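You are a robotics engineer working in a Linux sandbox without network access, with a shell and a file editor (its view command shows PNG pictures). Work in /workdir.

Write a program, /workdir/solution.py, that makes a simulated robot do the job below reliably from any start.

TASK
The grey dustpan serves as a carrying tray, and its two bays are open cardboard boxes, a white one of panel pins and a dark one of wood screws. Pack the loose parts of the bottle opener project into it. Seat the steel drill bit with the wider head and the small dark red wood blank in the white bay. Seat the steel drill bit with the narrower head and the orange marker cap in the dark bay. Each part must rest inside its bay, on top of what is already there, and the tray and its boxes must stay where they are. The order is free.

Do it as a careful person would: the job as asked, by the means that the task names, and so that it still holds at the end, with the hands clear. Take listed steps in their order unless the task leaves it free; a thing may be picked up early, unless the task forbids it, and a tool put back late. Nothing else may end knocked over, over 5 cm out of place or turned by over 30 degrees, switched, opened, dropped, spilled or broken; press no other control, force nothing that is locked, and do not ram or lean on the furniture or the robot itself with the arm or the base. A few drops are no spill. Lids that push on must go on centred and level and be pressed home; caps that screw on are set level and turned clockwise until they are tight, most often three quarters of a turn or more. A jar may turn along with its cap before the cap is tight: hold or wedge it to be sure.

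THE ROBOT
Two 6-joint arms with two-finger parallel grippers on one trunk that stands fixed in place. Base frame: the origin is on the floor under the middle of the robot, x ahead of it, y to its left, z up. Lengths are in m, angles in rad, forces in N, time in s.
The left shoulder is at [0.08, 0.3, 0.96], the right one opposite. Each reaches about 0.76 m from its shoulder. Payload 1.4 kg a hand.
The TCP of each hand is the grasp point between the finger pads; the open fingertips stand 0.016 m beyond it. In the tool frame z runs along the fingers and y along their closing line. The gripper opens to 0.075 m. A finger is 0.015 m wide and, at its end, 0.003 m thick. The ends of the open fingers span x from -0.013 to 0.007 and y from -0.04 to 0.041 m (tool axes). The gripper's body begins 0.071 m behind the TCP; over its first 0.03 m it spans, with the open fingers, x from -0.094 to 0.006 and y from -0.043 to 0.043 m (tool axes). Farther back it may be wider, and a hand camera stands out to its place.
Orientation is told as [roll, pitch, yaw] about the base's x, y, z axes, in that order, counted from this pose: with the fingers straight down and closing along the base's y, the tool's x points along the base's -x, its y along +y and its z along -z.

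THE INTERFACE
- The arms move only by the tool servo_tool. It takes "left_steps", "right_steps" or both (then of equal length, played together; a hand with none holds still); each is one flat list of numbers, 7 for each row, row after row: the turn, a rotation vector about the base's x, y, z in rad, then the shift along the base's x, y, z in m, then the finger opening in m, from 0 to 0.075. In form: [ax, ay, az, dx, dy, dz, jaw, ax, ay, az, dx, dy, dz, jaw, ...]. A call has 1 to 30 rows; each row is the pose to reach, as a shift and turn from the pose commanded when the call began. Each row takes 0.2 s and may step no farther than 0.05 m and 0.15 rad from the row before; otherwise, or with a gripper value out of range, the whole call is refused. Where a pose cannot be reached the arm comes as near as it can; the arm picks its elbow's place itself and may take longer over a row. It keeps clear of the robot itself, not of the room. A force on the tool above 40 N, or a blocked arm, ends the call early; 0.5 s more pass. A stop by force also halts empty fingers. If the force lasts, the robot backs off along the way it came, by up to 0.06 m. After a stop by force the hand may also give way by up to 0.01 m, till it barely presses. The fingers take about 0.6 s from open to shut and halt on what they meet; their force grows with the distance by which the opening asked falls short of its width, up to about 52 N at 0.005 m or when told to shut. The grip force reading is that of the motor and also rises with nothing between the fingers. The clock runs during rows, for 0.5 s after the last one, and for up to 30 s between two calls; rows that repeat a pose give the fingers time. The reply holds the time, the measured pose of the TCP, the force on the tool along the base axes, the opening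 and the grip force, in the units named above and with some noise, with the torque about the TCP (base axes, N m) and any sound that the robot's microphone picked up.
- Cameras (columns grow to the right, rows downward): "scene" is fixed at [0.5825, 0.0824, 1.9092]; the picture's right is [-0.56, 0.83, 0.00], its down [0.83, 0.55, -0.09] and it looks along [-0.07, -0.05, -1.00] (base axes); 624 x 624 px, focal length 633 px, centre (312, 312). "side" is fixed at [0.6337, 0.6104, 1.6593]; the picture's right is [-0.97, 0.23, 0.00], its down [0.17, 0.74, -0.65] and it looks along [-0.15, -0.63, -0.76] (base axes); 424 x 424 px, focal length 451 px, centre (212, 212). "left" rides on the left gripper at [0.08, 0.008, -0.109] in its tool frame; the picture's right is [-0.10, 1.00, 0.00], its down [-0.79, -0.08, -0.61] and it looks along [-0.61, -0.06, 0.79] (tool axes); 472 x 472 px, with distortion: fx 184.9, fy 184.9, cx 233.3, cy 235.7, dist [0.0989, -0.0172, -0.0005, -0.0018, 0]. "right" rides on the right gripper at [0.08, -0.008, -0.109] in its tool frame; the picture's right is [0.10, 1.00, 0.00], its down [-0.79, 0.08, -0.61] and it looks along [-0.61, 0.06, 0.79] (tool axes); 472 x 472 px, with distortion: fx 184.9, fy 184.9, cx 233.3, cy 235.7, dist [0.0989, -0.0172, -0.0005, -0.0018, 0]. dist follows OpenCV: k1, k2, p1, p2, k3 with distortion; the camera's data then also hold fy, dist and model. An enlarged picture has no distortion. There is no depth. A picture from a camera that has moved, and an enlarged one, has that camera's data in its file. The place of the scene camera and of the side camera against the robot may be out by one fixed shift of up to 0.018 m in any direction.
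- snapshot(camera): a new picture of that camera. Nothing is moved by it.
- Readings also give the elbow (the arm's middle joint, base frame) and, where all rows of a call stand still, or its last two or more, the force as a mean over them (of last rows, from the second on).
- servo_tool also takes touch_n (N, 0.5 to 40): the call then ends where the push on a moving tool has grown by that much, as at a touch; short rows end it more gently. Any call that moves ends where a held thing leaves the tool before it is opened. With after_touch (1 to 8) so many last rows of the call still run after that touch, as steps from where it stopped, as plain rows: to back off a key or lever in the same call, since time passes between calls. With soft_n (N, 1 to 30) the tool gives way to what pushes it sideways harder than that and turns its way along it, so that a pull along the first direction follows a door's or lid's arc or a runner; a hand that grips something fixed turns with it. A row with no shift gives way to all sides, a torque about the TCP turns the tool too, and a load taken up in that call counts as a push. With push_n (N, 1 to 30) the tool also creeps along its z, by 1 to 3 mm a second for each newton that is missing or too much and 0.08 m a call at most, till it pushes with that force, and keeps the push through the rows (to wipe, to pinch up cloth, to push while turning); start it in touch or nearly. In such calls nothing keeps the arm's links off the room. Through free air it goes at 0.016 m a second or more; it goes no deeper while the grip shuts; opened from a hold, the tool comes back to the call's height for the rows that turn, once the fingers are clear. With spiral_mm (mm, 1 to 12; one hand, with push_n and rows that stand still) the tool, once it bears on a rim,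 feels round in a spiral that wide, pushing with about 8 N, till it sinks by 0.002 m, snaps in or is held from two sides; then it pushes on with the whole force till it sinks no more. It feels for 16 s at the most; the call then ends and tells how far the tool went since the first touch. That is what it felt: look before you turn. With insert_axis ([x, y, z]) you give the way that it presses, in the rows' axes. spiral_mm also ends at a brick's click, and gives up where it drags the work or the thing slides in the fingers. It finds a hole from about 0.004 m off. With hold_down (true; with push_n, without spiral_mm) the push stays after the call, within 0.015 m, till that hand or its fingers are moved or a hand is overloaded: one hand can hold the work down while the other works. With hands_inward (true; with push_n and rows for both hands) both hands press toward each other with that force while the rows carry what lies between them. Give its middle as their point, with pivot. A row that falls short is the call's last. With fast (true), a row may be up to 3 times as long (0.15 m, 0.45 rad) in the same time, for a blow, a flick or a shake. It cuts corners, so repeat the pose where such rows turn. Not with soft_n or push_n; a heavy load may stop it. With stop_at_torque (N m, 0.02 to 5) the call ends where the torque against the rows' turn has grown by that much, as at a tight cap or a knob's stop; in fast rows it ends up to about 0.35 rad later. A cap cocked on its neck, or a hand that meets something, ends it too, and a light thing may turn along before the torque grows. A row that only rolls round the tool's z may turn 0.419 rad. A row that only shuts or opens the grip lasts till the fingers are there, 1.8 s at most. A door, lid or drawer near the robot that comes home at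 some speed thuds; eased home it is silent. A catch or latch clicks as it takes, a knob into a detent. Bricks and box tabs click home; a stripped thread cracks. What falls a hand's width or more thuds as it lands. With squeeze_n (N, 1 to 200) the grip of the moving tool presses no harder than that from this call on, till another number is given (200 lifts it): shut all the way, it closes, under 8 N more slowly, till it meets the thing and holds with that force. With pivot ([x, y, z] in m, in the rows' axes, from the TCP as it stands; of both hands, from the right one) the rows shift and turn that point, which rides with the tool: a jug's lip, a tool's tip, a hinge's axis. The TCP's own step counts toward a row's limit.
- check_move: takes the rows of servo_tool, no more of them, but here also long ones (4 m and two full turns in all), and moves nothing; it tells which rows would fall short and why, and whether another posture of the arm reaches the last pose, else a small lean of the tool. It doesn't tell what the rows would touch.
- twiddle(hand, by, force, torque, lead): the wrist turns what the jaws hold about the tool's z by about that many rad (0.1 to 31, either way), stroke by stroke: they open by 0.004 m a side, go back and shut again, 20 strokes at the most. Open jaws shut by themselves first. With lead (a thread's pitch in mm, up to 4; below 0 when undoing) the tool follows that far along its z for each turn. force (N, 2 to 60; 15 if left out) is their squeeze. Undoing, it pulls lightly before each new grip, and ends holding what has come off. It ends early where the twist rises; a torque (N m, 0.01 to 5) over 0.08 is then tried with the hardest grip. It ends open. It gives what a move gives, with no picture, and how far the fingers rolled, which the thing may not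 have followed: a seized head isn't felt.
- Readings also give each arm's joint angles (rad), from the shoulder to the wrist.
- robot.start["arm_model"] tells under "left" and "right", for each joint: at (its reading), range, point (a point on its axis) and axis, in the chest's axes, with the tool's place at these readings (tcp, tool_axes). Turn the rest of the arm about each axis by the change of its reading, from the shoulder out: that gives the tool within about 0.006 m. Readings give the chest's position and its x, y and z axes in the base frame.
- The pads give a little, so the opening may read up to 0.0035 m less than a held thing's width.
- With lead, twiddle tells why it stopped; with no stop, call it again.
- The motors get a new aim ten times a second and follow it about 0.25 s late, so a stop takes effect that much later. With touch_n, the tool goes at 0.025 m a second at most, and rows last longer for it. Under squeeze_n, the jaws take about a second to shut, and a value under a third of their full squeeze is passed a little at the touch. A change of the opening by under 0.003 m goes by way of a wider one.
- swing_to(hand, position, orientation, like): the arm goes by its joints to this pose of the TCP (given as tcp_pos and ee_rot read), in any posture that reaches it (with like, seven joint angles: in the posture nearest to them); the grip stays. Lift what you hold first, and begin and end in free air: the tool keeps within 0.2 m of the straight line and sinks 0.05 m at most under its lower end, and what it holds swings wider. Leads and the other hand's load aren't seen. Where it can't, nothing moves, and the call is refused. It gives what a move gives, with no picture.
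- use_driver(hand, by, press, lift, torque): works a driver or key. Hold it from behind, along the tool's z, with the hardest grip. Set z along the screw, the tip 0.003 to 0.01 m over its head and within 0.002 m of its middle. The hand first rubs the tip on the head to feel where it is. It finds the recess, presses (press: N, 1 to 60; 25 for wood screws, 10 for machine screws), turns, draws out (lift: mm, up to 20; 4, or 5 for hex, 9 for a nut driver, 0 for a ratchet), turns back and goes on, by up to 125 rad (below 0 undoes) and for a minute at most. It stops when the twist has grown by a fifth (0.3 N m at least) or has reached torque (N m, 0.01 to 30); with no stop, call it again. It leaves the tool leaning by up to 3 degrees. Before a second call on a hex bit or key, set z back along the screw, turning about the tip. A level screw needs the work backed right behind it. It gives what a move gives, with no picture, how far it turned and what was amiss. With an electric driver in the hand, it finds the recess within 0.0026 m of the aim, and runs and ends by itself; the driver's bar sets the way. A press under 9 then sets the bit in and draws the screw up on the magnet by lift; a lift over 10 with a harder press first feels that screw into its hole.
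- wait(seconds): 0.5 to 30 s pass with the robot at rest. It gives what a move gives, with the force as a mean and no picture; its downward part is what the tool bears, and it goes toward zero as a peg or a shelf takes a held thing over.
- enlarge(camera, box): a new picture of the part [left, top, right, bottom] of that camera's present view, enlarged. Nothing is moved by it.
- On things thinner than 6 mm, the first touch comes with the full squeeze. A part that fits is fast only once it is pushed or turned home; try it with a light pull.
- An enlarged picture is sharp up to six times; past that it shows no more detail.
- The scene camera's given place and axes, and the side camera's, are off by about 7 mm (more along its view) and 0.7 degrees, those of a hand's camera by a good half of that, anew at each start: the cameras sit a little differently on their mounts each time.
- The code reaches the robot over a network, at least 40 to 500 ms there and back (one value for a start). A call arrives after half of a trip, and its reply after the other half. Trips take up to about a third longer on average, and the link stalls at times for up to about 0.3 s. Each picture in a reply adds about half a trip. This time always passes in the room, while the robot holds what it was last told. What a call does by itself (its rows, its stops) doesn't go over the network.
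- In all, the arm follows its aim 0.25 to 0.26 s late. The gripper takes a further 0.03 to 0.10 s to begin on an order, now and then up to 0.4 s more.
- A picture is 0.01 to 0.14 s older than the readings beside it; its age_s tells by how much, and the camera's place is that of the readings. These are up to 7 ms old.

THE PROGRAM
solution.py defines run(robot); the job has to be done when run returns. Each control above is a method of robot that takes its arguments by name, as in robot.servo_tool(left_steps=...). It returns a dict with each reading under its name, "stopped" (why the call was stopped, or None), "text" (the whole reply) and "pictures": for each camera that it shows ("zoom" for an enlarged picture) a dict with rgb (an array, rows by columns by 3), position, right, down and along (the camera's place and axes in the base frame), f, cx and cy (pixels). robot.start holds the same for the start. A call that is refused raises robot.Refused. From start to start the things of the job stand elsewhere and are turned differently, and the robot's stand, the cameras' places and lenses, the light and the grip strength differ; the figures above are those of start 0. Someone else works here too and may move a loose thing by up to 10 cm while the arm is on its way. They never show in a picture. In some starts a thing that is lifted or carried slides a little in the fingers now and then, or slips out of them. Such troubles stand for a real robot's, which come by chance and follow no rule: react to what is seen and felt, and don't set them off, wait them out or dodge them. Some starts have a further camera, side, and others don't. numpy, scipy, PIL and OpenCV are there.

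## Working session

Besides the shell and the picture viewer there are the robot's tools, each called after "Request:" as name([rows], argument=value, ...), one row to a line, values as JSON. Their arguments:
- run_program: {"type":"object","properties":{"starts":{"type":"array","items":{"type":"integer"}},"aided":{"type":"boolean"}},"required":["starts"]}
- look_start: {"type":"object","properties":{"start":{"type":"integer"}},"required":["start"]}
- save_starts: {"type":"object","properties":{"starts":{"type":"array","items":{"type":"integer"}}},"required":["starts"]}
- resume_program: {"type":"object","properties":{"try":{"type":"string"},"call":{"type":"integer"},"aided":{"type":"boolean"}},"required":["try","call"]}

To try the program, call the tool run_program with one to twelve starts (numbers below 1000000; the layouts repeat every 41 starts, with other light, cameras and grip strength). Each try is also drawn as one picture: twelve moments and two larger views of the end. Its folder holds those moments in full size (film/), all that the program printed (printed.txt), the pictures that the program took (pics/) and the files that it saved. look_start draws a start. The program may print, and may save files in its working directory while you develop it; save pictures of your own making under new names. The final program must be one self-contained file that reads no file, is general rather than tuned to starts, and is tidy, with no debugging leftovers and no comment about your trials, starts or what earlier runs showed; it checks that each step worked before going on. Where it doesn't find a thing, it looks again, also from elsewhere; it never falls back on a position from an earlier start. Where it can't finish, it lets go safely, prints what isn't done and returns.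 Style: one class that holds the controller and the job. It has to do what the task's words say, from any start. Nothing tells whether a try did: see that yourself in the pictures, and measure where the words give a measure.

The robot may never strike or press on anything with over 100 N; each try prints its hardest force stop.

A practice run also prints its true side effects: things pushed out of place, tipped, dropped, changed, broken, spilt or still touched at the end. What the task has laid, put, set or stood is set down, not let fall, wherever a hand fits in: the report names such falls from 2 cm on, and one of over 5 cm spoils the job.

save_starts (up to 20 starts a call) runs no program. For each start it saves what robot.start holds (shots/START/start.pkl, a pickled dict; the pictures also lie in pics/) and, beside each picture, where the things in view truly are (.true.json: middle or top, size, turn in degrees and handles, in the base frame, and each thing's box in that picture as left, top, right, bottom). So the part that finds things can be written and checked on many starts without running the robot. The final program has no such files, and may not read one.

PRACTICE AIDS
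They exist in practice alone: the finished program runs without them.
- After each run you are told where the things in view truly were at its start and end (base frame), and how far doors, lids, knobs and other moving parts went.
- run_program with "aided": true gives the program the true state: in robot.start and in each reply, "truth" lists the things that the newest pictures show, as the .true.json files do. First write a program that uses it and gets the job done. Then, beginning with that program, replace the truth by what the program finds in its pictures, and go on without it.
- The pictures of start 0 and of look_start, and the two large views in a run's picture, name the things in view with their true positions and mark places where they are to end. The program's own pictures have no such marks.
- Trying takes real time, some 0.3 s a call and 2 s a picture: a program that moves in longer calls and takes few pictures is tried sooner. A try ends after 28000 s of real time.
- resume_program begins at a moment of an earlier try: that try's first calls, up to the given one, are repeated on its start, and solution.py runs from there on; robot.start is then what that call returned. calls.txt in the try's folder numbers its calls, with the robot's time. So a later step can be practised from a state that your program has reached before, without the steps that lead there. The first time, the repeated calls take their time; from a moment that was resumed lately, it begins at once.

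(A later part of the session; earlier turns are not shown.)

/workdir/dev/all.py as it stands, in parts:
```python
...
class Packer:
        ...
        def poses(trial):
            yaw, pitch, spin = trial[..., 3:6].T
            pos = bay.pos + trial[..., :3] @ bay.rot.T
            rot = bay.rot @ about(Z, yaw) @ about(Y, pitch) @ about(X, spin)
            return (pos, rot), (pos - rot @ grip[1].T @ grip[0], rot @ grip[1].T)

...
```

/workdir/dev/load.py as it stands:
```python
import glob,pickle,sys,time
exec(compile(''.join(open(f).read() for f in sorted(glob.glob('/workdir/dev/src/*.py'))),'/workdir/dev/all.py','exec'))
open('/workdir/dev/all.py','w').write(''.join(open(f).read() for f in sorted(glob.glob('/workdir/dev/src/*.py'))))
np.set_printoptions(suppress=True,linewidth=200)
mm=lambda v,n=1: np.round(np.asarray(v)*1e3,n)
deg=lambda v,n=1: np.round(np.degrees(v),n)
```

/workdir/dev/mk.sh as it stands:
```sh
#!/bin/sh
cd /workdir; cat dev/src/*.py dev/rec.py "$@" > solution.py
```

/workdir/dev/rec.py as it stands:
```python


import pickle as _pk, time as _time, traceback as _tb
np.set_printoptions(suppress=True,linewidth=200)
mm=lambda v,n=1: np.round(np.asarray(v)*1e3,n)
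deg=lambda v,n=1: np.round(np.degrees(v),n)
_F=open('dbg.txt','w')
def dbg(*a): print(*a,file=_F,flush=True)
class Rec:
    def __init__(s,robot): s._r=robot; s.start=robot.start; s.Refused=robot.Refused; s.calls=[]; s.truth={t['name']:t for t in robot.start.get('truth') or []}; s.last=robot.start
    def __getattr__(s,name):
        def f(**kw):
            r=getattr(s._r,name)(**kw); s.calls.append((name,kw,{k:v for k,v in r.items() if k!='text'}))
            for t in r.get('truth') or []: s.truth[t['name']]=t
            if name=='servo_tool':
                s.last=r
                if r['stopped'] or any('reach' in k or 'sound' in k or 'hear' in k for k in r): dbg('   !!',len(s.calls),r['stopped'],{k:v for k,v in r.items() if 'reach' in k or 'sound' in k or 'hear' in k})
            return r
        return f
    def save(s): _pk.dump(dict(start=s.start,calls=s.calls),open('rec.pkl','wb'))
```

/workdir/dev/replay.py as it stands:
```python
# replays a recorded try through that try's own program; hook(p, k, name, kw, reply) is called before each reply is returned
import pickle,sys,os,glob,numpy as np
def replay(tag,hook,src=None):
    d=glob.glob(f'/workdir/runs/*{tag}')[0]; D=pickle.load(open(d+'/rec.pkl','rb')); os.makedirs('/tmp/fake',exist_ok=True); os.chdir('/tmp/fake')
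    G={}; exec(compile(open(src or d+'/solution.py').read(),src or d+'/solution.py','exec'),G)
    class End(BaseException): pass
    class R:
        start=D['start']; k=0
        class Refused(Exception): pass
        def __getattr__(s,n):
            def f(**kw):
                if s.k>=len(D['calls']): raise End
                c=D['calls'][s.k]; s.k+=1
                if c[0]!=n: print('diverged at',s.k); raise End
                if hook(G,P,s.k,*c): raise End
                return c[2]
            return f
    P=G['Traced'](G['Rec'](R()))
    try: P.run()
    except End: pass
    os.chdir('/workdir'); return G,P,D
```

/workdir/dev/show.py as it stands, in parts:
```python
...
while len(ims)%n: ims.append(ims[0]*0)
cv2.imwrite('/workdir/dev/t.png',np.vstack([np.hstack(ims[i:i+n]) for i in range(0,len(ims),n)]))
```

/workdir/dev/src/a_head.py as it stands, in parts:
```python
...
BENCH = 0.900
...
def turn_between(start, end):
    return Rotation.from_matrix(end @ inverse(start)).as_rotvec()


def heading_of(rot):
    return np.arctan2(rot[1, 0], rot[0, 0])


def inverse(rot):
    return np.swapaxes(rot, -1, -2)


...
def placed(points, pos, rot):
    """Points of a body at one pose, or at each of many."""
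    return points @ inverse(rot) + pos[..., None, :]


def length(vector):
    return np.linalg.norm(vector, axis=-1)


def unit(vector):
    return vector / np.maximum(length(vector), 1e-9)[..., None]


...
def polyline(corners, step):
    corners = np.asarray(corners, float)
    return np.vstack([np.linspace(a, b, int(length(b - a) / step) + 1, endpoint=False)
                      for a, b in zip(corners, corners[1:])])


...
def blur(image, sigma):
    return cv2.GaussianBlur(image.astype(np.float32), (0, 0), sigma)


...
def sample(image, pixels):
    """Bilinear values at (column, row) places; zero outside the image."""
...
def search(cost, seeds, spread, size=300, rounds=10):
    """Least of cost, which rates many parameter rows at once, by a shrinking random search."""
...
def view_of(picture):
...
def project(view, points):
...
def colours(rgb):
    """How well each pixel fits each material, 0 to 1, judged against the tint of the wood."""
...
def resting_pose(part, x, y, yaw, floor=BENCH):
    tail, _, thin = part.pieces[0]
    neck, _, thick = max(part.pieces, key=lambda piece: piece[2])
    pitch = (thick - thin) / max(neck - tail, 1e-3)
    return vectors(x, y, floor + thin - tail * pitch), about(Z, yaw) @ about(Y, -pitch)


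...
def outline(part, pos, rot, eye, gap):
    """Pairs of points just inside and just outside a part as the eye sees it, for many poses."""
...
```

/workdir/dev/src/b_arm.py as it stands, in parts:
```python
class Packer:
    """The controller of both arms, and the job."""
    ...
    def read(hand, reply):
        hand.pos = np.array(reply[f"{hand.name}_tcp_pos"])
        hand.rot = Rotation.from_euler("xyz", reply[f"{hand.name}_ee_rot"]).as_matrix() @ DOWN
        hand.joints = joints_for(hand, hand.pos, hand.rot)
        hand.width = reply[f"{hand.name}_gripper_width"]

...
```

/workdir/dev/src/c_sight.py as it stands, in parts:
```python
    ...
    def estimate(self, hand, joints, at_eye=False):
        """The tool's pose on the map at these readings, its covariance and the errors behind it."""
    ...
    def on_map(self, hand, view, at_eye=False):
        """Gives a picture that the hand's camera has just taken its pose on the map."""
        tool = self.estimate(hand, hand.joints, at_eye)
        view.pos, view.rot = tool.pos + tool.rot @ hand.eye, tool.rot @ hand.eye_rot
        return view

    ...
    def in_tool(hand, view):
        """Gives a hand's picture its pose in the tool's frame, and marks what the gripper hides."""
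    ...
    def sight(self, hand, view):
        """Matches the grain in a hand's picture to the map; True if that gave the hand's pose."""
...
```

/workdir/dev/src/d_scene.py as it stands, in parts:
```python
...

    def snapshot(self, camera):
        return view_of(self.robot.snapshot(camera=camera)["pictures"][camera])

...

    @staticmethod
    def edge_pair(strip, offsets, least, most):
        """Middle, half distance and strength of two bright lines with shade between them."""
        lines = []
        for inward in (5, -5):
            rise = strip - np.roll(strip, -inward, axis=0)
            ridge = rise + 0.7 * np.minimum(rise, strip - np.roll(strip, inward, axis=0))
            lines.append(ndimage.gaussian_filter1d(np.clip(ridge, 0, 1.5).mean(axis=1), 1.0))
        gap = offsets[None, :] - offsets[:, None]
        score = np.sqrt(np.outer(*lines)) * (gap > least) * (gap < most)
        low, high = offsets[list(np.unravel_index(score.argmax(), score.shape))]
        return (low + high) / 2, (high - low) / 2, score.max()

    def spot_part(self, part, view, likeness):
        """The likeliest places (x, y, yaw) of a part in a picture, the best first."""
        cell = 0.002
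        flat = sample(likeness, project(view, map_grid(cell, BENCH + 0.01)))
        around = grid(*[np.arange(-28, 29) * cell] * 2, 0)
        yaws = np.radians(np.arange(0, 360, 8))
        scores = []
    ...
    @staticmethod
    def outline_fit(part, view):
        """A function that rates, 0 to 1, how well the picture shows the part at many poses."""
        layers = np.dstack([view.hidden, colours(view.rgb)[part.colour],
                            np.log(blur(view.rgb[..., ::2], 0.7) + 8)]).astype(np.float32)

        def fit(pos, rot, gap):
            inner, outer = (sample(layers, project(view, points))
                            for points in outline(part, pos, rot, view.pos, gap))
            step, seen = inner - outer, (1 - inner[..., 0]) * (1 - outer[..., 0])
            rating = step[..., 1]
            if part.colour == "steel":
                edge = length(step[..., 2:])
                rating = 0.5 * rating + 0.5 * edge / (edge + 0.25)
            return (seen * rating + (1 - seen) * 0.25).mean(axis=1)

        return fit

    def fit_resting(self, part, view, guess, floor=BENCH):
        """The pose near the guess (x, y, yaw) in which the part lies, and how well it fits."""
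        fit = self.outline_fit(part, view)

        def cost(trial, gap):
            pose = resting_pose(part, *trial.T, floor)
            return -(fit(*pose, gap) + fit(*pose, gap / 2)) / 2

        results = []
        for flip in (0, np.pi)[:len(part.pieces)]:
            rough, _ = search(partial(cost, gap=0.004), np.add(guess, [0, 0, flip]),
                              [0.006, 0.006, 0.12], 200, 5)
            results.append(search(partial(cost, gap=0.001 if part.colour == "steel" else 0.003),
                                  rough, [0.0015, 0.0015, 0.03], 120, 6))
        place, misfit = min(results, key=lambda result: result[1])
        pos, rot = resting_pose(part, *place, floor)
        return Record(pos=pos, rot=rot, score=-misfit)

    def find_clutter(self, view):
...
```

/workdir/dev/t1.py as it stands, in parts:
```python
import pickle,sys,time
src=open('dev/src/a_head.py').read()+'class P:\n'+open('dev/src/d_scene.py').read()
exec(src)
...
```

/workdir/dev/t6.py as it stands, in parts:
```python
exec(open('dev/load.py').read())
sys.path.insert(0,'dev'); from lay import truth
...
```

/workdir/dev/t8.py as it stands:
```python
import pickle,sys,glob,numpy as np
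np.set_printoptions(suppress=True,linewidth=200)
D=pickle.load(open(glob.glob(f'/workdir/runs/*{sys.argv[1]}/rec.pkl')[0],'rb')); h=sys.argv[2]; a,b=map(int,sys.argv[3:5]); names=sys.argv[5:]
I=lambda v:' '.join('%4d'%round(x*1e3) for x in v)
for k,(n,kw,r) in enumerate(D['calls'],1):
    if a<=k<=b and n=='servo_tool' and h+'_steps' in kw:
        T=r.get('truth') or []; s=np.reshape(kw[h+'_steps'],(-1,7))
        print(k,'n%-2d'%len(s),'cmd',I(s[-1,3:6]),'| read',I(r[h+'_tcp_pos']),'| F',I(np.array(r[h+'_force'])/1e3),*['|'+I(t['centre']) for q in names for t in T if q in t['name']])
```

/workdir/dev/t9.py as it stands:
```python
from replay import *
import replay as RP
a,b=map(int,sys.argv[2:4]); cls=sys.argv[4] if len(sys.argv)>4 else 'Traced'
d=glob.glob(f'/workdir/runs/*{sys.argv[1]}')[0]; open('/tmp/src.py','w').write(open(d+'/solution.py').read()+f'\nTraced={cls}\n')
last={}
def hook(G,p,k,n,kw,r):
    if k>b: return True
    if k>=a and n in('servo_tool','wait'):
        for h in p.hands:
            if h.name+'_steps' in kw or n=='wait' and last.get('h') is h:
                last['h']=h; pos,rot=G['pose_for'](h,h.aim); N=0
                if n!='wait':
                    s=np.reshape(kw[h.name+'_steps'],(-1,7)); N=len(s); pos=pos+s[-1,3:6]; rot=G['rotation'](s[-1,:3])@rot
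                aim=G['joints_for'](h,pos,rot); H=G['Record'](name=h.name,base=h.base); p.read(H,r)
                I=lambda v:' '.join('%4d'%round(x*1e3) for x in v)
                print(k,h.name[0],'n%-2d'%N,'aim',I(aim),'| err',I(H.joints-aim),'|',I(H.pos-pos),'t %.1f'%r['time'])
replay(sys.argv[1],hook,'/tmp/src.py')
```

```bash
cd /workdir && cat > dev/t10.py <<'E'
exec(open('dev/load.py').read()); sys.path.insert(0,'dev')
from replay import replay
ims=[]
def hook(G,p,k,n,kw,r):
    K={40:0,43:0,77:1,81:1,108:2,111:2,141:3,144:3}
    if k in K:
        part=p.parts[K[k]]; h=p.hands[K[k]//2]; v=Packer.in_tool(h,view_of(r['pictures'][h.name])); t=p.estimate(h,h.joints); v.pos,v.rot=t.pos+t.rot@h.eye,t.rot@h.eye_rot
        N=Packer.__new__(Packer); f=N.fit_resting(part,v,[*part.pos[:2],heading_of(part.rot)])
        print(k,'%.2f'%f.score,mm(f.pos-part.pos),deg(turn_between(part.rot,f.rot))[2])
        im=cv2.resize(np.clip(v.rgb+v.hidden[...,None]*np.array([0,0,50]),0,255).astype('u1'),None,fx=2,fy=2)
        for q in project(v,outline(part,f.pos[None],f.rot[None],v.pos,0)[1][0]): cv2.circle(im,tuple(np.round(q*2+.5).astype(int)),1,(0,255,0),-1)
        ims.append(im[150:550,292:652,::-1])
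    return k>144
replay('010_start2',hook)
cv2.imwrite('dev/t.png',np.vstack([np.hstack(ims[0::2]),np.hstack(ims[1::2])]))
E
python dev/t10.py
```

```text
40 0.41 [0.5 1.3 0. ] -2.4
43 0.43 [-0.3  2.6  0. ] -2.2
77 0.93 [-4.4 -5.2  0. ] -1.0
81 0.54 [-15.2 -22.6   0. ] 0.3
108 0.46 [ 1.1 -2.   0. ] 0.3
111 0.46 [-0.1 -1.8  0. ] 0.3
141 0.94 [0.8 1.1 0. ] 0.3
144 0.88 [1.2 1.8 0. ] 0.2
```

View /workdir/dev/t.png

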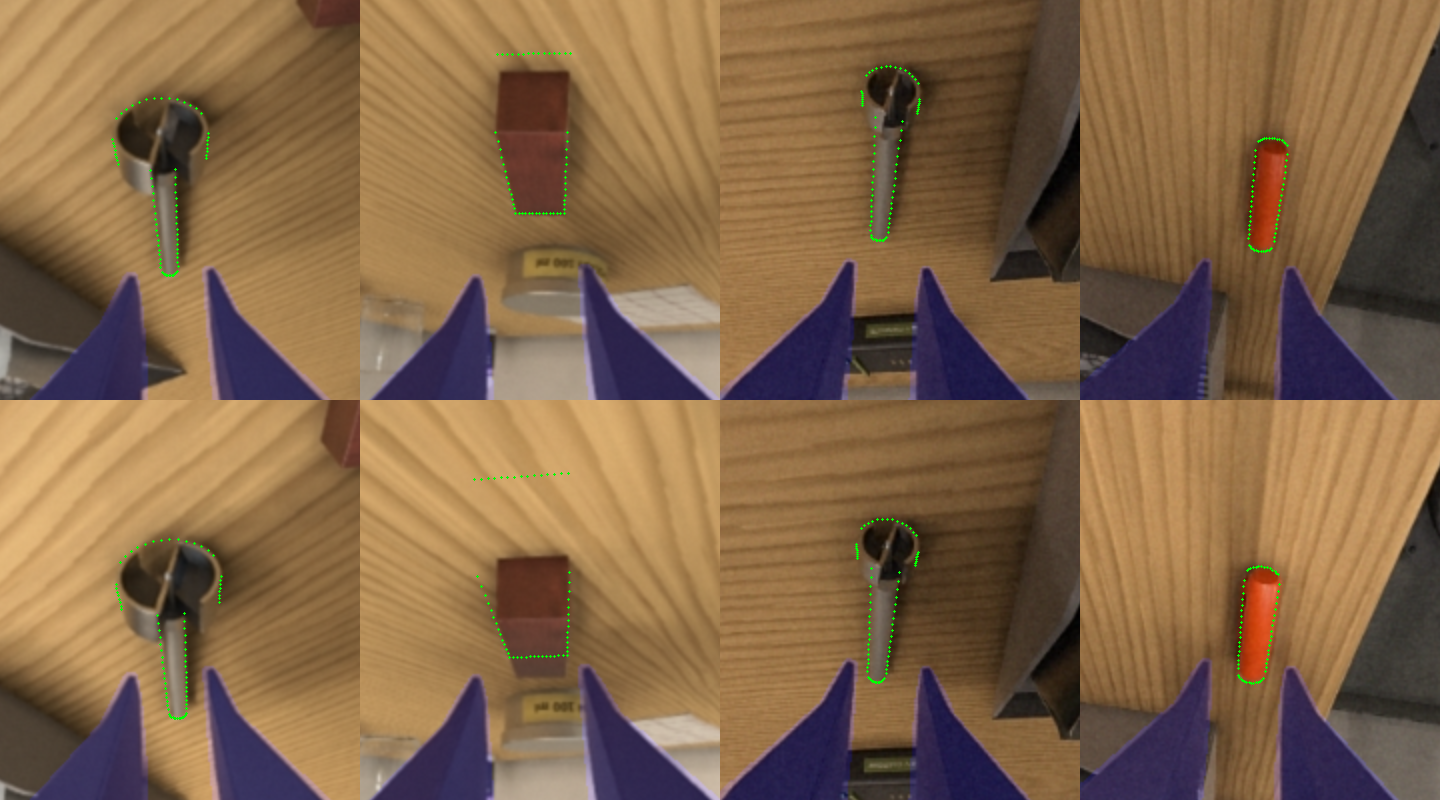

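```bash
cd /workdir && python - <<'E'
import sys; sys.path.insert(0,'dev'); from ed import *
fn('a_head.py','outline','''
def box_outline(part, pos, rot, eye):
    _, end, half = part.pieces[0]
    faces = np.array([np.roll(np.diag([1, a, b]), axis, axis=1)
                      for axis in range(3) for a in (-1, 1) for b in (-1, 1)]).repeat(7, axis=0)
    steps = np.tile(np.linspace(-0.75, 0.75, 7), 12)[:, None]
    points = placed((steps * faces[:, 0] + faces[:, 1] + faces[:, 2]) * [end, half, half], pos, rot)
    along, first, second = (faces[:, index] @ inverse(rot) for index in range(3))
    normals = unit(np.cross(along, points - eye))
    return (points, normals * np.sign(dot(normals, first + second)),
            (dot(first, points - eye) * dot(second, points - eye))[..., 0] < 0)


def round_outline(part, pos, rot, eye):
    pos, axis = pos[:, None], rot[:, None, :, 0]
    side = unit(np.cross(axis, pos - eye))
    arc = np.linspace(-1.1, 1.1, 14)[:, None]
    points, normals = [], []
    for index, (start, end, half) in enumerate(part.pieces[:2]):
        along = np.linspace(start + 0.002, end - 0.002, 6 if index else 16)[:, None]
        for sign, face in ((-1, start), (1, end)):
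            points.append(pos + along * axis + sign * half * side)
            normals.append(sign * side + 0 * along)
            if index == 0 and sign > 0 and len(part.pieces) > 1:
                continue
            ahead, top = np.cross(unit(pos + face * axis - eye), side), np.cross(axis, side)
            slant = dot(top, ahead)
            angles = arc[np.abs(arc[:, 0]) > 0.55 * (index and sign < 0)]
            across, out = np.sin(angles) * side, sign * np.cos(angles)
            points.append(pos + face * axis + half * (across + out * np.sign(slant) * top))
            normals.append(unit(np.abs(slant) * across + out * ahead))
    points, normals = np.concatenate(points, axis=1), np.concatenate(normals, axis=1)
    return points, normals, np.ones(points.shape[:2])


def outline(part, pos, rot, eye):
    """Points on a part's edges at many poses, their outward normals, and which are its outline."""
    return (box_outline if part.square else round_outline)(part, pos, rot, eye)
''')
rep('a_head.py','''def unit(vector):''','''def dot(a, b):
    return (a * b).sum(axis=-1, keepdims=True)


def unit(vector):''')
fn('d_scene.py','outline_fit','''
    @staticmethod
    def outline_fit(part, view):
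        """A function that rates, 0 to 1, how well the picture shows the part at many poses."""
        layers = np.dstack([view.hidden, colours(view.rgb)[part.colour],
                            np.log(blur(view.rgb[..., :2], 0.7) + 8)]).astype(np.float32)
        by_edge = 0.5 if part.colour == "steel" else 0.35

        def fit(pos, rot, gap):
            points, normals, counts = outline(part, pos, rot, view.pos)
            inner, outer = (sample(layers, project(view, points + way * normals))
                            for way in (-gap, gap))
            step, seen = inner - outer, (1 - inner[..., 0]) * (1 - outer[..., 0])
            edge = length(step[..., 2:])
            rating = (1 - by_edge) * step[..., 1] + by_edge * edge / (edge + 0.25)
            return np.average(seen * rating + (1 - seen) * 0.25, axis=1, weights=counts)

        return fit
''')
fn('d_scene.py','fit_resting','''
    def fit_resting(self, part, view, guess, floor=BENCH):
        """The pose near the guess (x, y, yaw) in which the part lies, and how well it fits."""
        fit = self.outline_fit(part, view)

        def cost(trial, gap):
            pose = resting_pose(part, *trial.T, floor)
            return -(fit(*pose, gap) + fit(*pose, gap / 2)) / 2

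        results = []
        for flip in (0, np.pi)[:len(part.pieces)]:
            rough, _ = search(partial(cost, gap=0.004), np.add(guess, [0, 0, flip]),
                              [0.006, 0.006, 0.12], 200, 5)
            results.append(search(partial(cost, gap=0.0015), rough, [0.0015, 0.0015, 0.03], 120, 6))
        place, _ = min(results, key=lambda result: result[1])
        pos, rot = resting_pose(part, *place, floor)
        return Record(pos=pos, rot=rot, score=fit(pos[None], rot[None], 0.002)[0])
''')
E
sed -i 's/outline(part,f.pos\[None\],f.rot\[None\],v.pos,0)\[1\]\[0\]/(lambda o:o[0][0][o[2][0]>0])(outline(part,f.pos[None],f.rot[None],v.pos))/' dev/t10.py; python dev/t10.py
```

```text
40 0.60 [0.4 1.5 0. ] -2.6
43 0.61 [-0.4  2.8  0. ] -2.4
77 0.66 [-0.6  1.   0. ] -1.0
81 0.59 [-0.3  3.7  0. ] -0.4
108 0.62 [ 0.9 -1.9  0. ] 0.2
111 0.62 [-0.5 -1.7  0. ] 0.1
141 0.86 [0.7 1.2 0. ] 0.3
144 0.77 [0.5 1.6 0. ] -0.1
```

```bash
cd /workdir && dev/mk.sh dev/trace.py; N=100 python dev/fake.py 1; df -h /workdir | tail -1; du -sh runs
```

```text
[0] [-99 -143 906]t90
#106   jaw 19.6 19.6 moved [0.0 0.0 0.0]
#108 placed [-99 -143 906]t90
cpu 26

/dev/vda        252G  2.2G   79G   3% /
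633M	runs
```

Request:
run_program(starts=[0,1,3,7], aided=true)

```text
start 0: the program ran to its end; ended at 298 s after 175 calls; force stops 0; side effects: none; picture: runs/014_start0/film.png
truly, at the start (base frame, m): 35 mm Forstner bit middle [0.638, 0.208, 0.912], turned -90.0 degrees; box of panel pins middle [0.67, 0.05, 0.93], turned -90.0 degrees; red hardwood blank middle [0.674, 0.327, 0.91], turned 24.0 degrees; 20 mm Forstner bit middle [0.683, -0.181, 0.908], turned -90.0 degrees; box of wood screws middle [0.67, -0.063, 0.93], turned -90.0 degrees; orange marker cap middle [0.571, -0.206, 0.906], turned 0.0 degrees; black marker cap middle [0.632, -0.374, 0.907], turned -167.0 degrees; black marker middle [0.646, -0.432, 0.906], turned -167.0 degrees; wax tin middle [0.682, 0.45, 0.916], turned -90.0 degrees; wax tin lid middle [0.682, 0.45, 0.931], turned -90.0 degrees; top tool unit drawer middle [0.759, -0.31, 0.779], slid to 0.0 (shut 0.0, open 0.475); dustpan middle [0.632, -0.001, 0.932], turned 0.0 degrees; right finish cupboard door middle [0.561, 0.171, 0.511], turned to 0.0 degrees (shut 0.0, open 108.0); second tool unit drawer middle [0.759, -0.31, 0.635], slid to 0.0 (shut 0.0, open 0.475)
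truly, at the end (base frame, m): 35 mm Forstner bit middle [0.687, 0.042, 0.919], turned -143.0 degrees; box of panel pins middle [0.672, 0.049, 0.93], turned -91.0 degrees; red hardwood blank middle [0.69, 0.042, 0.94], turned -90.0 degrees; 20 mm Forstner bit middle [0.687, -0.064, 0.915], turned -145.0 degrees; box of wood screws middle [0.67, -0.063, 0.93], turned -91.0 degrees; orange marker cap middle [0.654, -0.054, 0.913], turned -178.0 degrees; black marker cap middle [0.632, -0.374, 0.907], turned -167.0 degrees; black marker middle [0.646, -0.432, 0.906], turned -167.0 degrees; wax tin lid middle [0.682, 0.45, 0.931], turned -90.0 degrees; wax tin middle [0.682, 0.45, 0.916], turned -90.0 degrees
truly, parts that move: top tool unit drawer slides from 0 (shut) to 475 (open) mm: 0 at the start, 0 to 0 on the way, 0 at the end; right finish cupboard door turns from 0 (shut) to 108 (open) degrees: 0 at the start, 0 to 0 on the way, 0 at the end; second tool unit drawer slides from 0 (shut) to 475 (open) mm: 0 at the start, 0 to 0 on the way, 0 at the end

start 1: the program ran to its end; ended at 228 s after 175 calls; force stops 0; side effects: none; picture: runs/014_start1/film.png
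truly, at the start (base frame, m): 35 mm Forstner bit middle [0.588, 0.108, 0.912], turned -90.0 degrees; box of panel pins middle [0.62, -0.05, 0.93], turned -90.0 degrees; red hardwood blank middle [0.597, 0.193, 0.91], turned 71.0 degrees; 20 mm Forstner bit middle [0.633, -0.281, 0.908], turned -90.0 degrees; box of wood screws middle [0.62, -0.163, 0.93], turned -90.0 degrees; orange marker cap middle [0.521, -0.306, 0.906], turned 0.0 degrees; wax tin middle [0.632, 0.35, 0.916], turned -90.0 degrees; wax tin lid middle [0.632, 0.35, 0.931], turned -90.0 degrees; black marker cap middle [0.582, -0.474, 0.907], turned -167.0 degrees; dustpan middle [0.582, -0.101, 0.932], turned 0.0 degrees; black marker middle [0.596, -0.532, 0.906], turned -167.0 degrees; top tool unit drawer middle [0.709, -0.41, 0.779], slid to 0.0 (shut 0.0, open 0.475); cotton rag middle [0.645, 0.558, 0.901], its own corners [[0.532, 0.647, 0.901], [0.554, 0.451, 0.901], [0.751, 0.472, 0.901], [0.729, 0.668, 0.901]], 100% lying open; left finish cupboard door middle [0.511, 0.409, 0.511], turned to 0.0 degrees (shut 0.0, open 108.0); second tool unit drawer middle [0.709, -0.41, 0.635], slid to 0.0 (shut 0.0, open 0.475); battery charger middle [0.842, -0.32, 0.92], turned -90.0 degrees
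truly, at the end (base frame, m): 35 mm Forstner bit middle [0.638, -0.06, 0.919], turned -145.0 degrees; box of panel pins middle [0.621, -0.053, 0.93], turned -89.0 degrees; red hardwood blank middle [0.622, -0.061, 0.917], turned 96.0 degrees; 20 mm Forstner bit middle [0.636, -0.161, 0.915], turned -8.0 degrees; box of wood screws middle [0.62, -0.165, 0.93], turned -89.0 degrees; orange marker cap middle [0.606, -0.155, 0.913], turned 175.0 degrees; black marker cap middle [0.582, -0.474, 0.907], turned -167.0 degrees; wax tin lid middle [0.632, 0.35, 0.931], turned -90.0 degrees; wax tin middle [0.632, 0.35, 0.916], turned -90.0 degrees; black marker middle [0.596, -0.532, 0.906], turned -167.0 degrees; dustpan middle [0.583, -0.102, 0.932], turned 0.0 degrees
truly, parts that move: top tool unit drawer slides from 0 (shut) to 475 (open) mm: 0 at the start, 0 to 0 on the way, 0 at the end; left finish cupboard door turns from 0 (shut) to 108 (open) degrees: 0 at the start, 0 to 0 on the way, 0 at the end; second tool unit drawer slides from 0 (shut) to 475 (open) mm: 0 at the start, 0 to 0 on the way, 0 at the end; right finish cupboard door turns from 0 (shut) to 108 (open) degrees: 0 at the start, 0 to 0 on the way, 0 at the end

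start 3: the program ran to its end; ended at 226 s after 176 calls; force stops 0; side effects: none; picture: runs/014_start3/film.png
truly, at the start (base frame, m): 35 mm Forstner bit middle [0.488, 0.258, 0.912], turned -90.0 degrees; box of panel pins middle [0.52, 0.1, 0.93], turned -90.0 degrees; red hardwood blank middle [0.698, 0.268, 0.91], turned 26.0 degrees; 20 mm Forstner bit middle [0.533, -0.131, 0.908], turned -90.0 degrees; box of wood screws middle [0.52, -0.013, 0.93], turned -90.0 degrees; orange marker cap middle [0.421, -0.156, 0.906], turned 0.0 degrees; black marker cap middle [0.482, -0.324, 0.907], turned -167.0 degrees; black marker middle [0.496, -0.382, 0.906], turned -167.0 degrees; wax tin middle [0.532, 0.5, 0.916], turned -90.0 degrees; wax tin lid middle [0.532, 0.5, 0.931], turned -90.0 degrees; top tool unit drawer middle [0.609, -0.26, 0.779], slid to 0.0 (shut 0.0, open 0.475); dustpan middle [0.482, 0.049, 0.932], turned 0.0 degrees; second tool unit drawer middle [0.609, -0.26, 0.635], slid to 0.0 (shut 0.0, open 0.475); right finish cupboard door middle [0.411, 0.221, 0.511], turned to 0.0 degrees (shut 0.0, open 108.0)
truly, at the end (base frame, m): 35 mm Forstner bit middle [0.514, 0.094, 0.919], turned -164.0 degrees; box of panel pins middle [0.52, 0.1, 0.93], turned -90.0 degrees; red hardwood blank middle [0.522, 0.081, 0.929], turned -78.0 degrees; 20 mm Forstner bit middle [0.544, -0.009, 0.915], turned -8.0 degrees; box of wood screws middle [0.52, -0.013, 0.93], turned -90.0 degrees; orange marker cap middle [0.526, -0.01, 0.914], turned -1.0 degrees; black marker cap middle [0.482, -0.324, 0.907], turned -167.0 degrees; black marker middle [0.496, -0.382, 0.906], turned -167.0 degrees; wax tin lid middle [0.532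, 0.5, 0.931], turned -90.0 degrees; wax tin middle [0.532, 0.5, 0.916], turned -90.0 degrees; top tool unit drawer middle [0.609, -0.26, 0.779], slid to 0.0 (shut 0.0, open 0.475); dustpan middle [0.482, 0.049, 0.932], turned 0.0 degrees; cotton rag middle [0.545, 0.708, 0.901], its own corners [[0.432, 0.797, 0.901], [0.454, 0.601, 0.901], [0.651, 0.622, 0.901], [0.629, 0.818, 0.901]], 100% lying open
truly, parts that move: top tool unit drawer slides from 0 (shut) to 475 (open) mm: 0 at the start, 0 to 0 on the way, 0 at the end; second tool unit drawer slides from 0 (shut) to 475 (open) mm: 0 at the start, 0 to 0 on the way, 0 at the end; right finish cupboard door turns from 0 (shut) to 108 (open) degrees: 0 at the start, 0 to 0 on the way, 0 at the end

start 7: the program ran to its end; ended at 262 s after 184 calls; force stops 0; side effects: none; picture: runs/014_start7/film.png
truly, at the start (base frame, m): 35 mm Forstner bit middle [0.638, 0.108, 0.912], turned -90.0 degrees; box of panel pins middle [0.67, -0.05, 0.93], turned -90.0 degrees; red hardwood blank middle [0.555, 0.103, 0.91], turned -64.0 degrees; 20 mm Forstner bit middle [0.683, -0.281, 0.908], turned -90.0 degrees; box of wood screws middle [0.67, -0.163, 0.93], turned -90.0 degrees; orange marker cap middle [0.571, -0.306, 0.906], turned 0.0 degrees; black marker cap middle [0.632, -0.474, 0.907], turned -167.0 degrees; wax tin middle [0.682, 0.35, 0.916], turned -90.0 degrees; wax tin lid middle [0.682, 0.35, 0.931], turned -90.0 degrees; dustpan middle [0.632, -0.101, 0.932], turned 0.0 degrees; black marker middle [0.646, -0.532, 0.906], turned -167.0 degrees; top tool unit drawer middle [0.759, -0.41, 0.779], slid to 0.0 (shut 0.0, open 0.475); cotton rag middle [0.695, 0.558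, 0.901], its own corners [[0.582, 0.647, 0.901], [0.604, 0.451, 0.901], [0.801, 0.472, 0.901], [0.779, 0.668, 0.901]], 100% lying open; left finish cupboard door middle [0.561, 0.409, 0.511], turned to 0.0 degrees (shut 0.0, open 108.0)
truly, at the end (base frame, m): 35 mm Forstner bit middle [0.689, -0.056, 0.919], turned -142.0 degrees; box of panel pins middle [0.671, -0.05, 0.93], turned -90.0 degrees; red hardwood blank middle [0.654, -0.045, 0.918], turned -85.0 degrees; 20 mm Forstner bit middle [0.694, -0.161, 0.915], turned -6.0 degrees; box of wood screws middle [0.67, -0.163, 0.93], turned -90.0 degrees; orange marker cap middle [0.654, -0.159, 0.913], turned 177.0 degrees; black marker cap middle [0.632, -0.474, 0.907], turned -167.0 degrees; black marker middle [0.646, -0.532, 0.906], turned -167.0 degrees
truly, parts that move: top tool unit drawer slides from 0 (shut) to 475 (open) mm: 0 at the start, 0 to 0 on the way, 0 at the end; left finish cupboard door turns from 0 (shut) to 108 (open) degrees: 0 at the start, 0 to 0 on the way, 0 at the end; second tool unit drawer slides from 0 (shut) to 475 (open) mm: 0 at the start, 0 to 0 on the way, 0 at the end; right finish cupboard door turns from 0 (shut) to 108 (open) degrees: 0 at the start, 0 to 0 on the way, 0 at the end
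```

```bash
cd /workdir && for d in runs/014_*; do echo $d; grep -E 'PLAN|NOT|placed|BLOCK|!!|steer.*t[0-9]' $d/dbg.txt | sed 's/  */ /g; s/lead //' | tr '\n' ' ' | sed 's/#[0-9]* PLAN/\n/g; s/#[0-9]* steer//g'; echo; done
```

```text
runs/014_start0

 wide [-32 158 912]t99 l 0 1 9 tilt [30] [-4 -3 -4] [11 -23 -44]  2 [-0.9 0.4 -0.3] [-5] [12 2 985]t109  6 [-0.8 0.1 2.2] [-11] [11 -5 946]t111 #67 placed [15 -5 939]t70 
 wood [3 278 910]t0 l 0 1 9 tilt [40] [2 -6 0] [178 14 45]  4 [0.1 0.1 1.9] [3] [11 4 982]t49  3 [0.1 -0.5 0.4] [5] [10 4 952]t47 #103 placed [18 -7 940]t22 
 narr [13 -117 908]t94 r 0 5 9 tilt [45] [4 -3 -10] [164 -25 52]  3 [-0.3 -0.8 0.6] [2] [3 -3 986]t112  6 [-0.0 -0.6 -0.8] [3] [1 7 944]t114 #138 placed [25 -1 915]t94 
 mark [-99 -142 906]t90 r 1 3 5 tilt [24] [4 -9 -10] [6 -3 -32]  2 [0.1 -0.7 -0.8] [9] [10 10 973]t94  3 [0.4 0.4 2.1] [6] [9 10 940]t94 #172 placed [-16 9 913]t90 
runs/014_start1

 wide [-32 158 912]t99 l 0 1 12 tilt [30] [-4 2 -2] [-1 -23 -48]  5 [-0.0 0.8 5.4] [-10] [1 0 976]t111  4 [0.2 0.0 3.8] [-7] [1 -7 946]t111 #70 placed [17 -7 919]t99 
 wood [-24 244 910]t0 l 1 3 8 tilt [28] [-10 -3 -1] [-10 -3 -31]  2 [0.0 -0.6 -1.8] [3] [3 -10 987]t35  4 [0.9 -0.3 -0.4] [3] [2 -10 951]t32 #102 placed [1 -8 917]t0 
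 narr [12 -116 908]t94 r 0 1 5 tilt [36] [6 -4 -18] [167 -30 30]  3 [-0.2 -0.9 0.6] [-1] [7 0 988]t116  6 [0.3 -0.6 -0.7] [2] [5 12 934]t119 #137 placed [16 4 915]t94 
 mark [-100 -141 906]t90 r 0 0 3 tilt [4] [7 -11 -19] [2 4 -24]  1 [0.0 -0.3 -2.3] [4] [11 8 972]t85  5 [0.6 0.6 4.6] [0] [10 8 926]t84 #172 placed [-14 10 913]t90 
runs/014_start3

 wide [-32 158 912]t99 l 0 0 4 tilt [2] [1 6 -14] [-16 23 -9]  2 [-0.6 -0.2 -3.1] [1] [-5 -15 997]t67  6 [0.4 -0.7 -0.3] [1] [-6 -1 941]t67 #69 placed [-6 -6 919]t99 
 wood [178 168 910]t0 l 0 5 2 tilt [52] [-7 2 -16] [194 8 -8]  2 [1.0 -0.1 0.6] [4] [-1 -3 977]t7 #100 BLOCKED 4 [-2.0 1.6 -10.4] [20] [1 -5 948]t10 #105 placed [2 -19 929]t25 
 narr [13 -118 908]t94 r 0 1 5 tilt [36] [6 -5 -19] [166 -30 28]  4 [-0.5 -0.8 3.9] [-1] [7 -1 984]t115  5 [0.7 -0.5 -0.6] [2] [6 10 933]t119 #141 placed [23 4 915]t94 
 mark [-99 -143 906]t90 r 0 0 2 tilt [0] [-6 -8 -20] [8 -10 -21]  2 [0.1 0.8 2.0] [6] [11 1 969]t100  4 [0.4 -0.2 -0.2] [6] [9 2 933]t98 #173 placed [6 3 914]t90 
runs/014_start7

 wide [-32 158 912]t99 l 0 2 23 tilt [38] [-2 6 2] [-3 -23 -60] #53 BLOCKED 7 [-0.7 0.7 -0.6] [19]   2 [0.8 0.5 2.9] [-8] [-6 10 984]t105 #73 BLOCKED 11 [0.7 0.9 -1.6] [19] [-6 2 962]t106 #78 placed [18 -6 919]t99 
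 wood [-116 153 910]t0 r 1 4 6 tilt [48] [4 -8 -3] [182 10 10]  3 [-0.1 -0.9 1.3] [4] [0 5 978]t15  4 [0.2 -0.3 -0.9] [5] [-1 5 951]t13 #112 placed [-17 5 918]t90 
 narr [13 -118 908]t94 r 0 3 7 tilt [41] [5 -7 -13] [170 -29 50]  6 [0.6 0.2 -3.6] [-4] [7 -5 992]t114  7 [-0.5 -0.6 4.0] [-1] [6 6 936]t116 #151 placed [22 2 915]t94 
 mark [-99 -143 906]t90 r 1 3 4 tilt [20] [4 -8 -15] [183 3 29]  2 [-0.7 0.1 -1.1] [10] [10 3 974]t92  3 [0.5 0.4 3.2] [8] [8 2 937]t91 #181 placed [-16 4 913]t90 
```

```bash
cd /workdir && cat > dev/collect.py <<'E'
# gathers, from recorded tries, every hand picture taken with a load, with the program's state and the truth
import sys,pickle,copy; sys.path.insert(0,'/workdir/dev')
from replay import *
from types import SimpleNamespace as N
for tag in sys.argv[1:]:
    out=[]; st={}
    def hook(G,p,k,n,kw,r):
        if n in('snapshot','enlarge') and kw['camera'] in('left','right'):
            h=p.hands[kw['camera']=='right']
            if h.load:
                T=dict(p.robot.truth); T.update({t['name']:t for t in r.get('truth') or []})
                out.append(copy.deepcopy(N(tag=tag,k=k,kind=n,pic=list(r['pictures'].values())[0],hand=h,tool=p.estimate(h,h.joints),bays=p.bays,tray=p.tray,true=T[G['NAMES'][h.load.name[:4]]],box=T[G['BOX'][h.load.bay]])))
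    replay(tag,hook); pickle.dump(out,open(f'/workdir/dev/held_{tag}.pkl','wb')); print(tag,len(out))
E
(python dev/collect.py 014_start0 014_start1 & python dev/collect.py 014_start3 014_start7; wait)
cat > dev/t11.py <<'E'
exec(open('dev/load.py').read())
ims=[]
for tag in sys.argv[1:]:
    L=[e for e in pickle.load(open(f'dev/held_{tag}.pkl','rb')) if e.kind=='snapshot'][::2]
    for e in L:
        h=e.hand; v=Packer.in_tool(h,view_of(e.pic)); t=e.tool; v.pos,v.rot=t.pos+t.rot@h.eye,t.rot@h.eye_rot
        im=cv2.resize(v.rgb.astype('u1'),None,fx=1.5,fy=1.5)
        for bay in e.bays.values():
            a,b=bay.half; P=placed(polyline([[a,b,0],[-a,b,0],[-a,-b,0],[a,-b,0],[a,b,0]],.006),bay.pos,bay.rot)
            for q in project(v,P): cv2.circle(im,tuple(np.round(q*1.5+.25).astype(int)),1,(0,255,0),-1)
        ims.append(im[60:460,174:534,::-1])
cv2.imwrite('dev/t.png',np.vstack([np.hstack(ims[i:i+4]) for i in range(0,len(ims),4)]))
E
python dev/t11.py 014_start0 014_start1 014_start3
```

```text
014_start0 20
014_start1 20
014_start3 20
014_start7 20
```

View /workdir/dev/t.png

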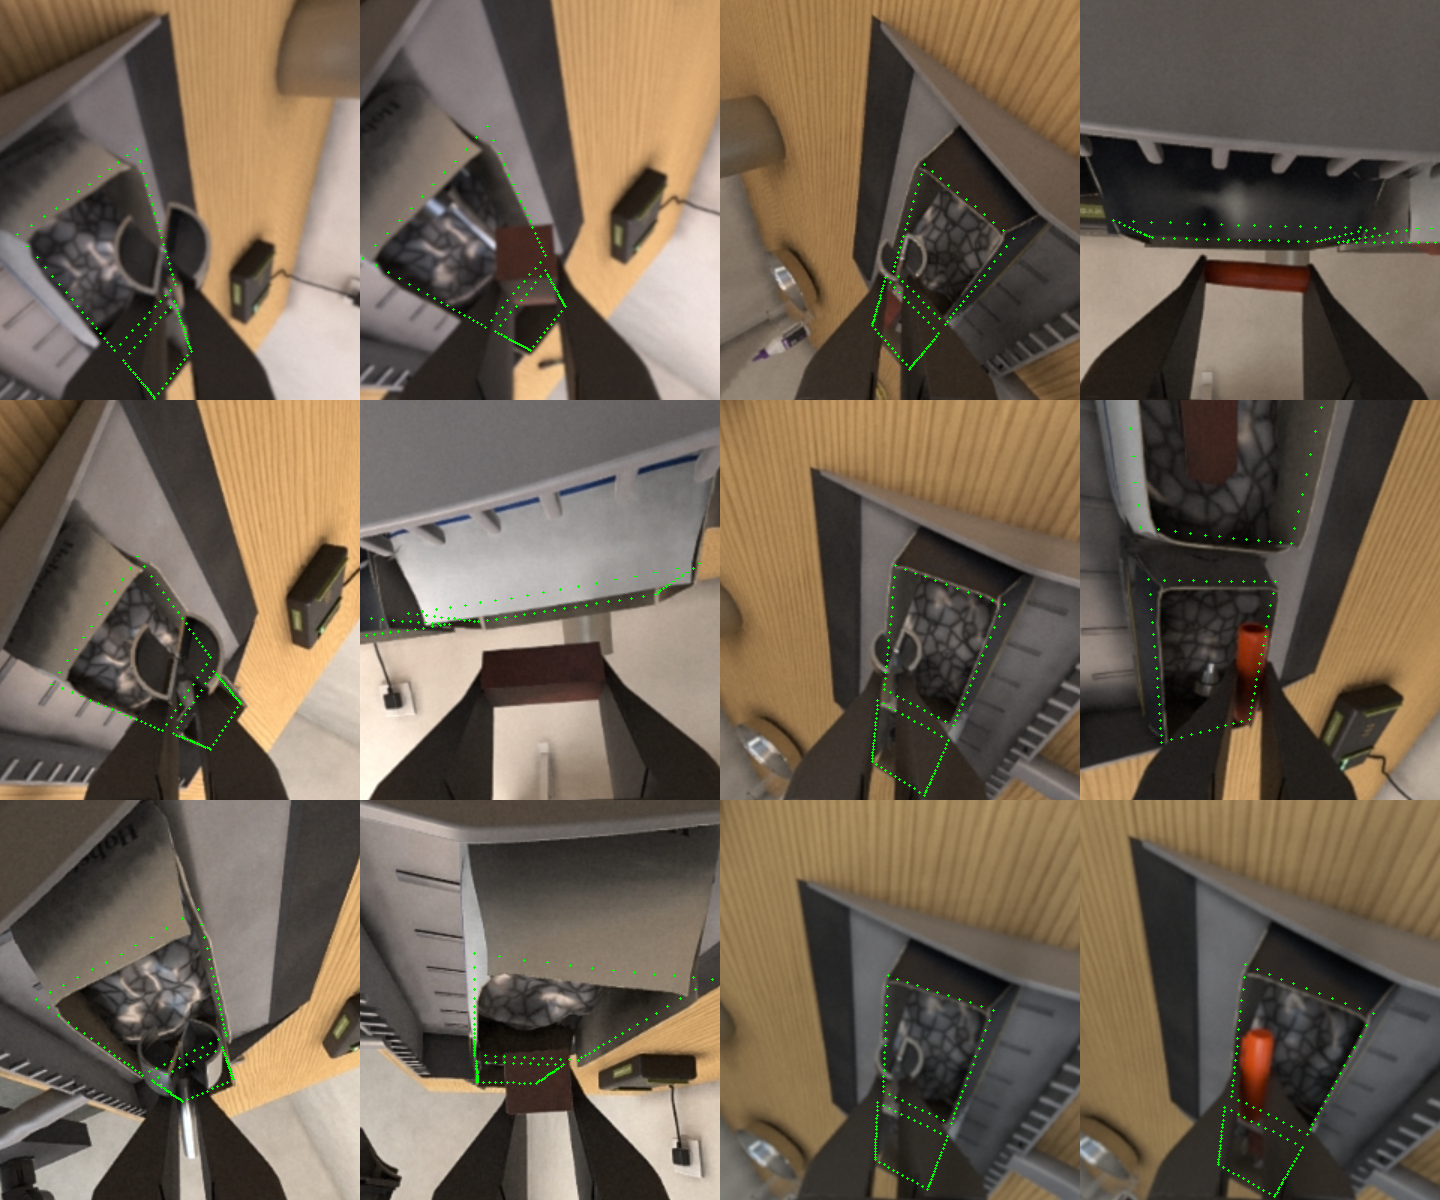

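```bash
cd /workdir && cat > dev/t12.py <<'E'
import sys,copy; sys.path.insert(0,'/workdir/dev')
from replay import *
for tag in sys.argv[1:]:
    st={}
    def hook(G,p,k,n,kw,r):
        mm,F=G['mm'],G['F']
        if n=='snapshot' and kw['camera'] in('left','right'):
            h=p.hands[kw['camera']=='right']
            if h.load and st.get('p') is not h.load:
                st['p']=h.load
                T=dict(p.robot.truth); T.update({t['name']:t for t in r.get('truth') or []})
                rel=np.array(T[G['NAMES'][h.load.name[:4]]]['centre'])-np.array(T[G['BOX'][h.load.bay]]['centre'])*[1,1,0]+p.bays[h.load.bay].pos*[1,1,0]
                err=lambda e: F(mm(e.pos+e.rot@h.load.grip[0]-rel))
                e0=p.estimate(h,h.joints); keep=list(p.sightings),p.map_error,[x.bias for x in p.hands]
                ok=p.sight(h,p.on_map(h,G['view_of'](r['pictures'][h.name]),True)); f=p.lastfit
                print(tag[9:],h.load.name[:4],'before',err(e0),*(['fit',err(f),'%.2f'%f.score,'sd',F(mm(np.sqrt(np.diag(f.doubt))[:3])),'after',err(p.estimate(h,h.joints))] if ok else ['-']))
                p.sightings,p.map_error=keep[:2]
                for x,b in zip(p.hands,keep[2]): x.bias=b
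    replay(tag,hook)
E
(python dev/t12.py 014_start0 014_start1 > /tmp/a & python dev/t12.py 014_start3 014_start7 >/tmp/b; wait); cat /tmp/a /tmp/b; python dev/t8.py 014_start0 left 57 68 '35 mm' 'pins'
```

```text
0 wide before [-5.0 -0.0 1.3] fit [-1.9 1.9 0.9] 0.82 sd [0.3 0.8 0.8] after [-2.7 2.6 1.4]
0 wood before [-5.0 -0.9 1.4] fit [-2.3 1.3 1.7] 0.83 sd [0.3 0.9 0.7] after [-2.7 1.6 1.8]
0 narr before [2.0 -2.9 1.8] fit [-0.1 2.1 -1.1] 0.91 sd [0.3 0.9 0.7] after [-0.1 0.4 0.0]
0 mark before [-0.5 -2.7 -0.2] -
1 wide before [-0.6 3.5 4.5] fit [-2.6 3.3 0.8] 0.94 sd [0.2 0.6 0.5] after [-2.4 3.9 1.6]
1 wood before [-0.3 1.8 1.8] -
1 narr before [-0.2 -5.1 1.8] fit [-0.5 -1.8 1.0] 0.89 sd [0.3 0.8 0.5] after [-0.6 -2.9 1.4]
1 mark before [0.9 -1.2 2.5] fit [0.2 0.4 0.9] 0.84 sd [0.4 0.6 0.3] after [0.1 0.1 1.4]
3 wide before [-0.4 1.1 1.5] fit [-0.8 4.2 0.5] 0.96 sd [0.2 0.6 0.4] after [-0.5 4.9 0.7]
3 wood before [-1.1 -3.2 0.5] fit [-0.8 -2.6 -0.7] 0.93 sd [1.6 2.2 1.6] after [-1.0 -1.7 -0.5]
3 narr before [-1.1 -3.9 2.9] fit [-0.3 -1.3 0.2] 0.86 sd [0.3 0.7 0.5] after [-0.8 -2.9 1.4]
3 mark before [-1.5 0.7 2.9] fit [-0.5 2.3 0.3] 0.88 sd [0.3 0.8 0.5] after [-1.0 1.0 1.5]
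7 wide before [-2.9 -6.9 -2.8] fit [-1.3 -0.1 -3.0] 0.89 sd [0.3 0.7 0.3] after [-1.3 -0.5 -2.8]
7 wood before [5.3 0.4 1.3] -
7 narr before [0.5 -1.8 1.6] fit [-2.1 1.0 1.3] 0.90 sd [0.3 0.7 0.4] after [-1.6 0.5 1.3]
7 mark before [-1.2 -0.5 -1.5] fit [-3.4 -1.9 -0.7] 0.87 sd [0.9 1.3 0.6] after [-1.6 -0.9 -1.3]
57 n3  cmd   -1   -1  -12 | read  673   56  990 | F  -10    7   -3 | 683   50  974 | 671   49  930
58 n3  cmd   -1   -3  -12 | read  672   54  981 | F    8   -4    3 | 681   48  963 | 671   49  930
59 n3  cmd    0   -3  -12 | read  671   51  967 | F    2   -1    0 | 680   45  950 | 671   49  930
60 n1  cmd    1   -1    0 | read  673   49  964 | F    6   -2    2 | 683   44  947 | 671   49  930
61 n1  cmd   -1    1    0 | read  671   50  959 | F  -12    5   -3 | 681   45  942 | 671   49  930
62 n1  cmd    1    1    4 | read  673   50  964 | F    3   -1    0 | 682   44  946 | 671   49  930
65 n3  cmd    0    0    0 | read  675   49  965 | F    6   -3    1 | 689   47  945 | 671   49  930
66 n8  cmd   -3    2   56 | read  674   50 1018 | F    0    0   -1 | 686   44  939 | 671   49  930
68 n25 cmd -393  330  -21 | read  283  382 1010 | F    2    1    1 | 686   44  939 | 671   49  930
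```

```bash
cd /workdir/dev && python t9.py 014_start7 45 75 | grep -v '^ ' | cut -d'|' -f1,2,3 | awk '{print $1,$3,"sh",$6,"b",$7,"| err",$13,$14,$15,$16,"| z",$22}' | paste - - ; cd ..; python dev/t8.py 014_start7 left 63 77 '35 mm' 'pins' | cut -d'|' -f2,4,5 | paste - - -
```

```text
46 n3 sh 898 b 549 | err 3 -10 10 0 | z 2	47 n3 sh 920 b 549 | err 3 -18 5 3 | z 8
48 n3 sh 941 b 549 | err 4 -21 15 -4 | z 7	49 n2 sh 958 b 549 | err 2 -20 5 -2 | z 10
50 n1 sh 964 b 549 | err 2 -29 14 -17 | z 13	51 n1 sh 969 b 549 | err 2 -22 -4 -16 | z 16
52 n1 sh 971 b 549 | err 1 -26 0 -31 | z 18	53 n1 sh 973 b 549 | err 0 -21 -12 -24 | z 19
54 n3 sh 973 b 549 | err 1 -24 -6 -23 | z 18	56 n6 sh 902 b 549 | err 0 31 7 9 | z -21
58 n20 sh 987 b 453 | err 2 -2 11 25 | z -9	59 n2 sh 998 b 453 | err 4 -1 -6 41 | z -5
60 n2 sh 1009 b 453 | err 3 -10 27 16 | z -8	63 n3 sh 1029 b 453 | err 2 -20 26 18 | z -2
64 n3 sh 1049 b 453 | err 3 -19 24 15 | z -1	65 n2 sh 1059 b 453 | err 1 -16 11 17 | z 2
66 n1 sh 1062 b 453 | err 3 -5 -12 18 | z 5	67 n1 sh 1056 b 453 | err 1 -8 7 -19 | z 6
68 n1 sh 1049 b 453 | err 0 2 -4 -23 | z 5	69 n1 sh 1050 b 453 | err 1 -2 -2 -27 | z 8
70 n1 sh 1054 b 453 | err 1 -6 -5 -27 | z 11	71 n1 sh 1058 b 453 | err 1 -8 -12 -15 | z 14
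72 n1 sh 1064 b 453 | err 3 -12 -15 -8 | z 17	73 n1 sh 1069 b 453 | err 2 -18 -9 -12 | z 19
 read  668  -33  977 | 665  -43  977 | 670  -50  930	 read  669  -34  966 | 666  -44  967 | 670  -50  930	 read  669  -37  963 | 666  -47  963 | 670  -50  930
 read  671  -37  962 | 667  -48  963 | 670  -50  930	 read  671  -38  962 | 668  -48  962 | 670  -50  930	 read  670  -36  961 | 666  -48  962 | 670  -50  930
 read  669  -36  962 | 666  -48  962 | 670  -50  930	 read  669  -36  962 | 665  -48  962 | 670  -50  930	 read  668  -36  962 | 664  -47  962 | 670  -50  930
 read  668  -35  961 | 664  -47  962 | 670  -50  930	 read  668  -37  961 | 664  -48  962 | 670  -50  930	 read  667  -36  958 | 689  -56  919 | 671  -50  930
 read  664  -34  980 | 689  -56  919 | 671  -50  930		
```

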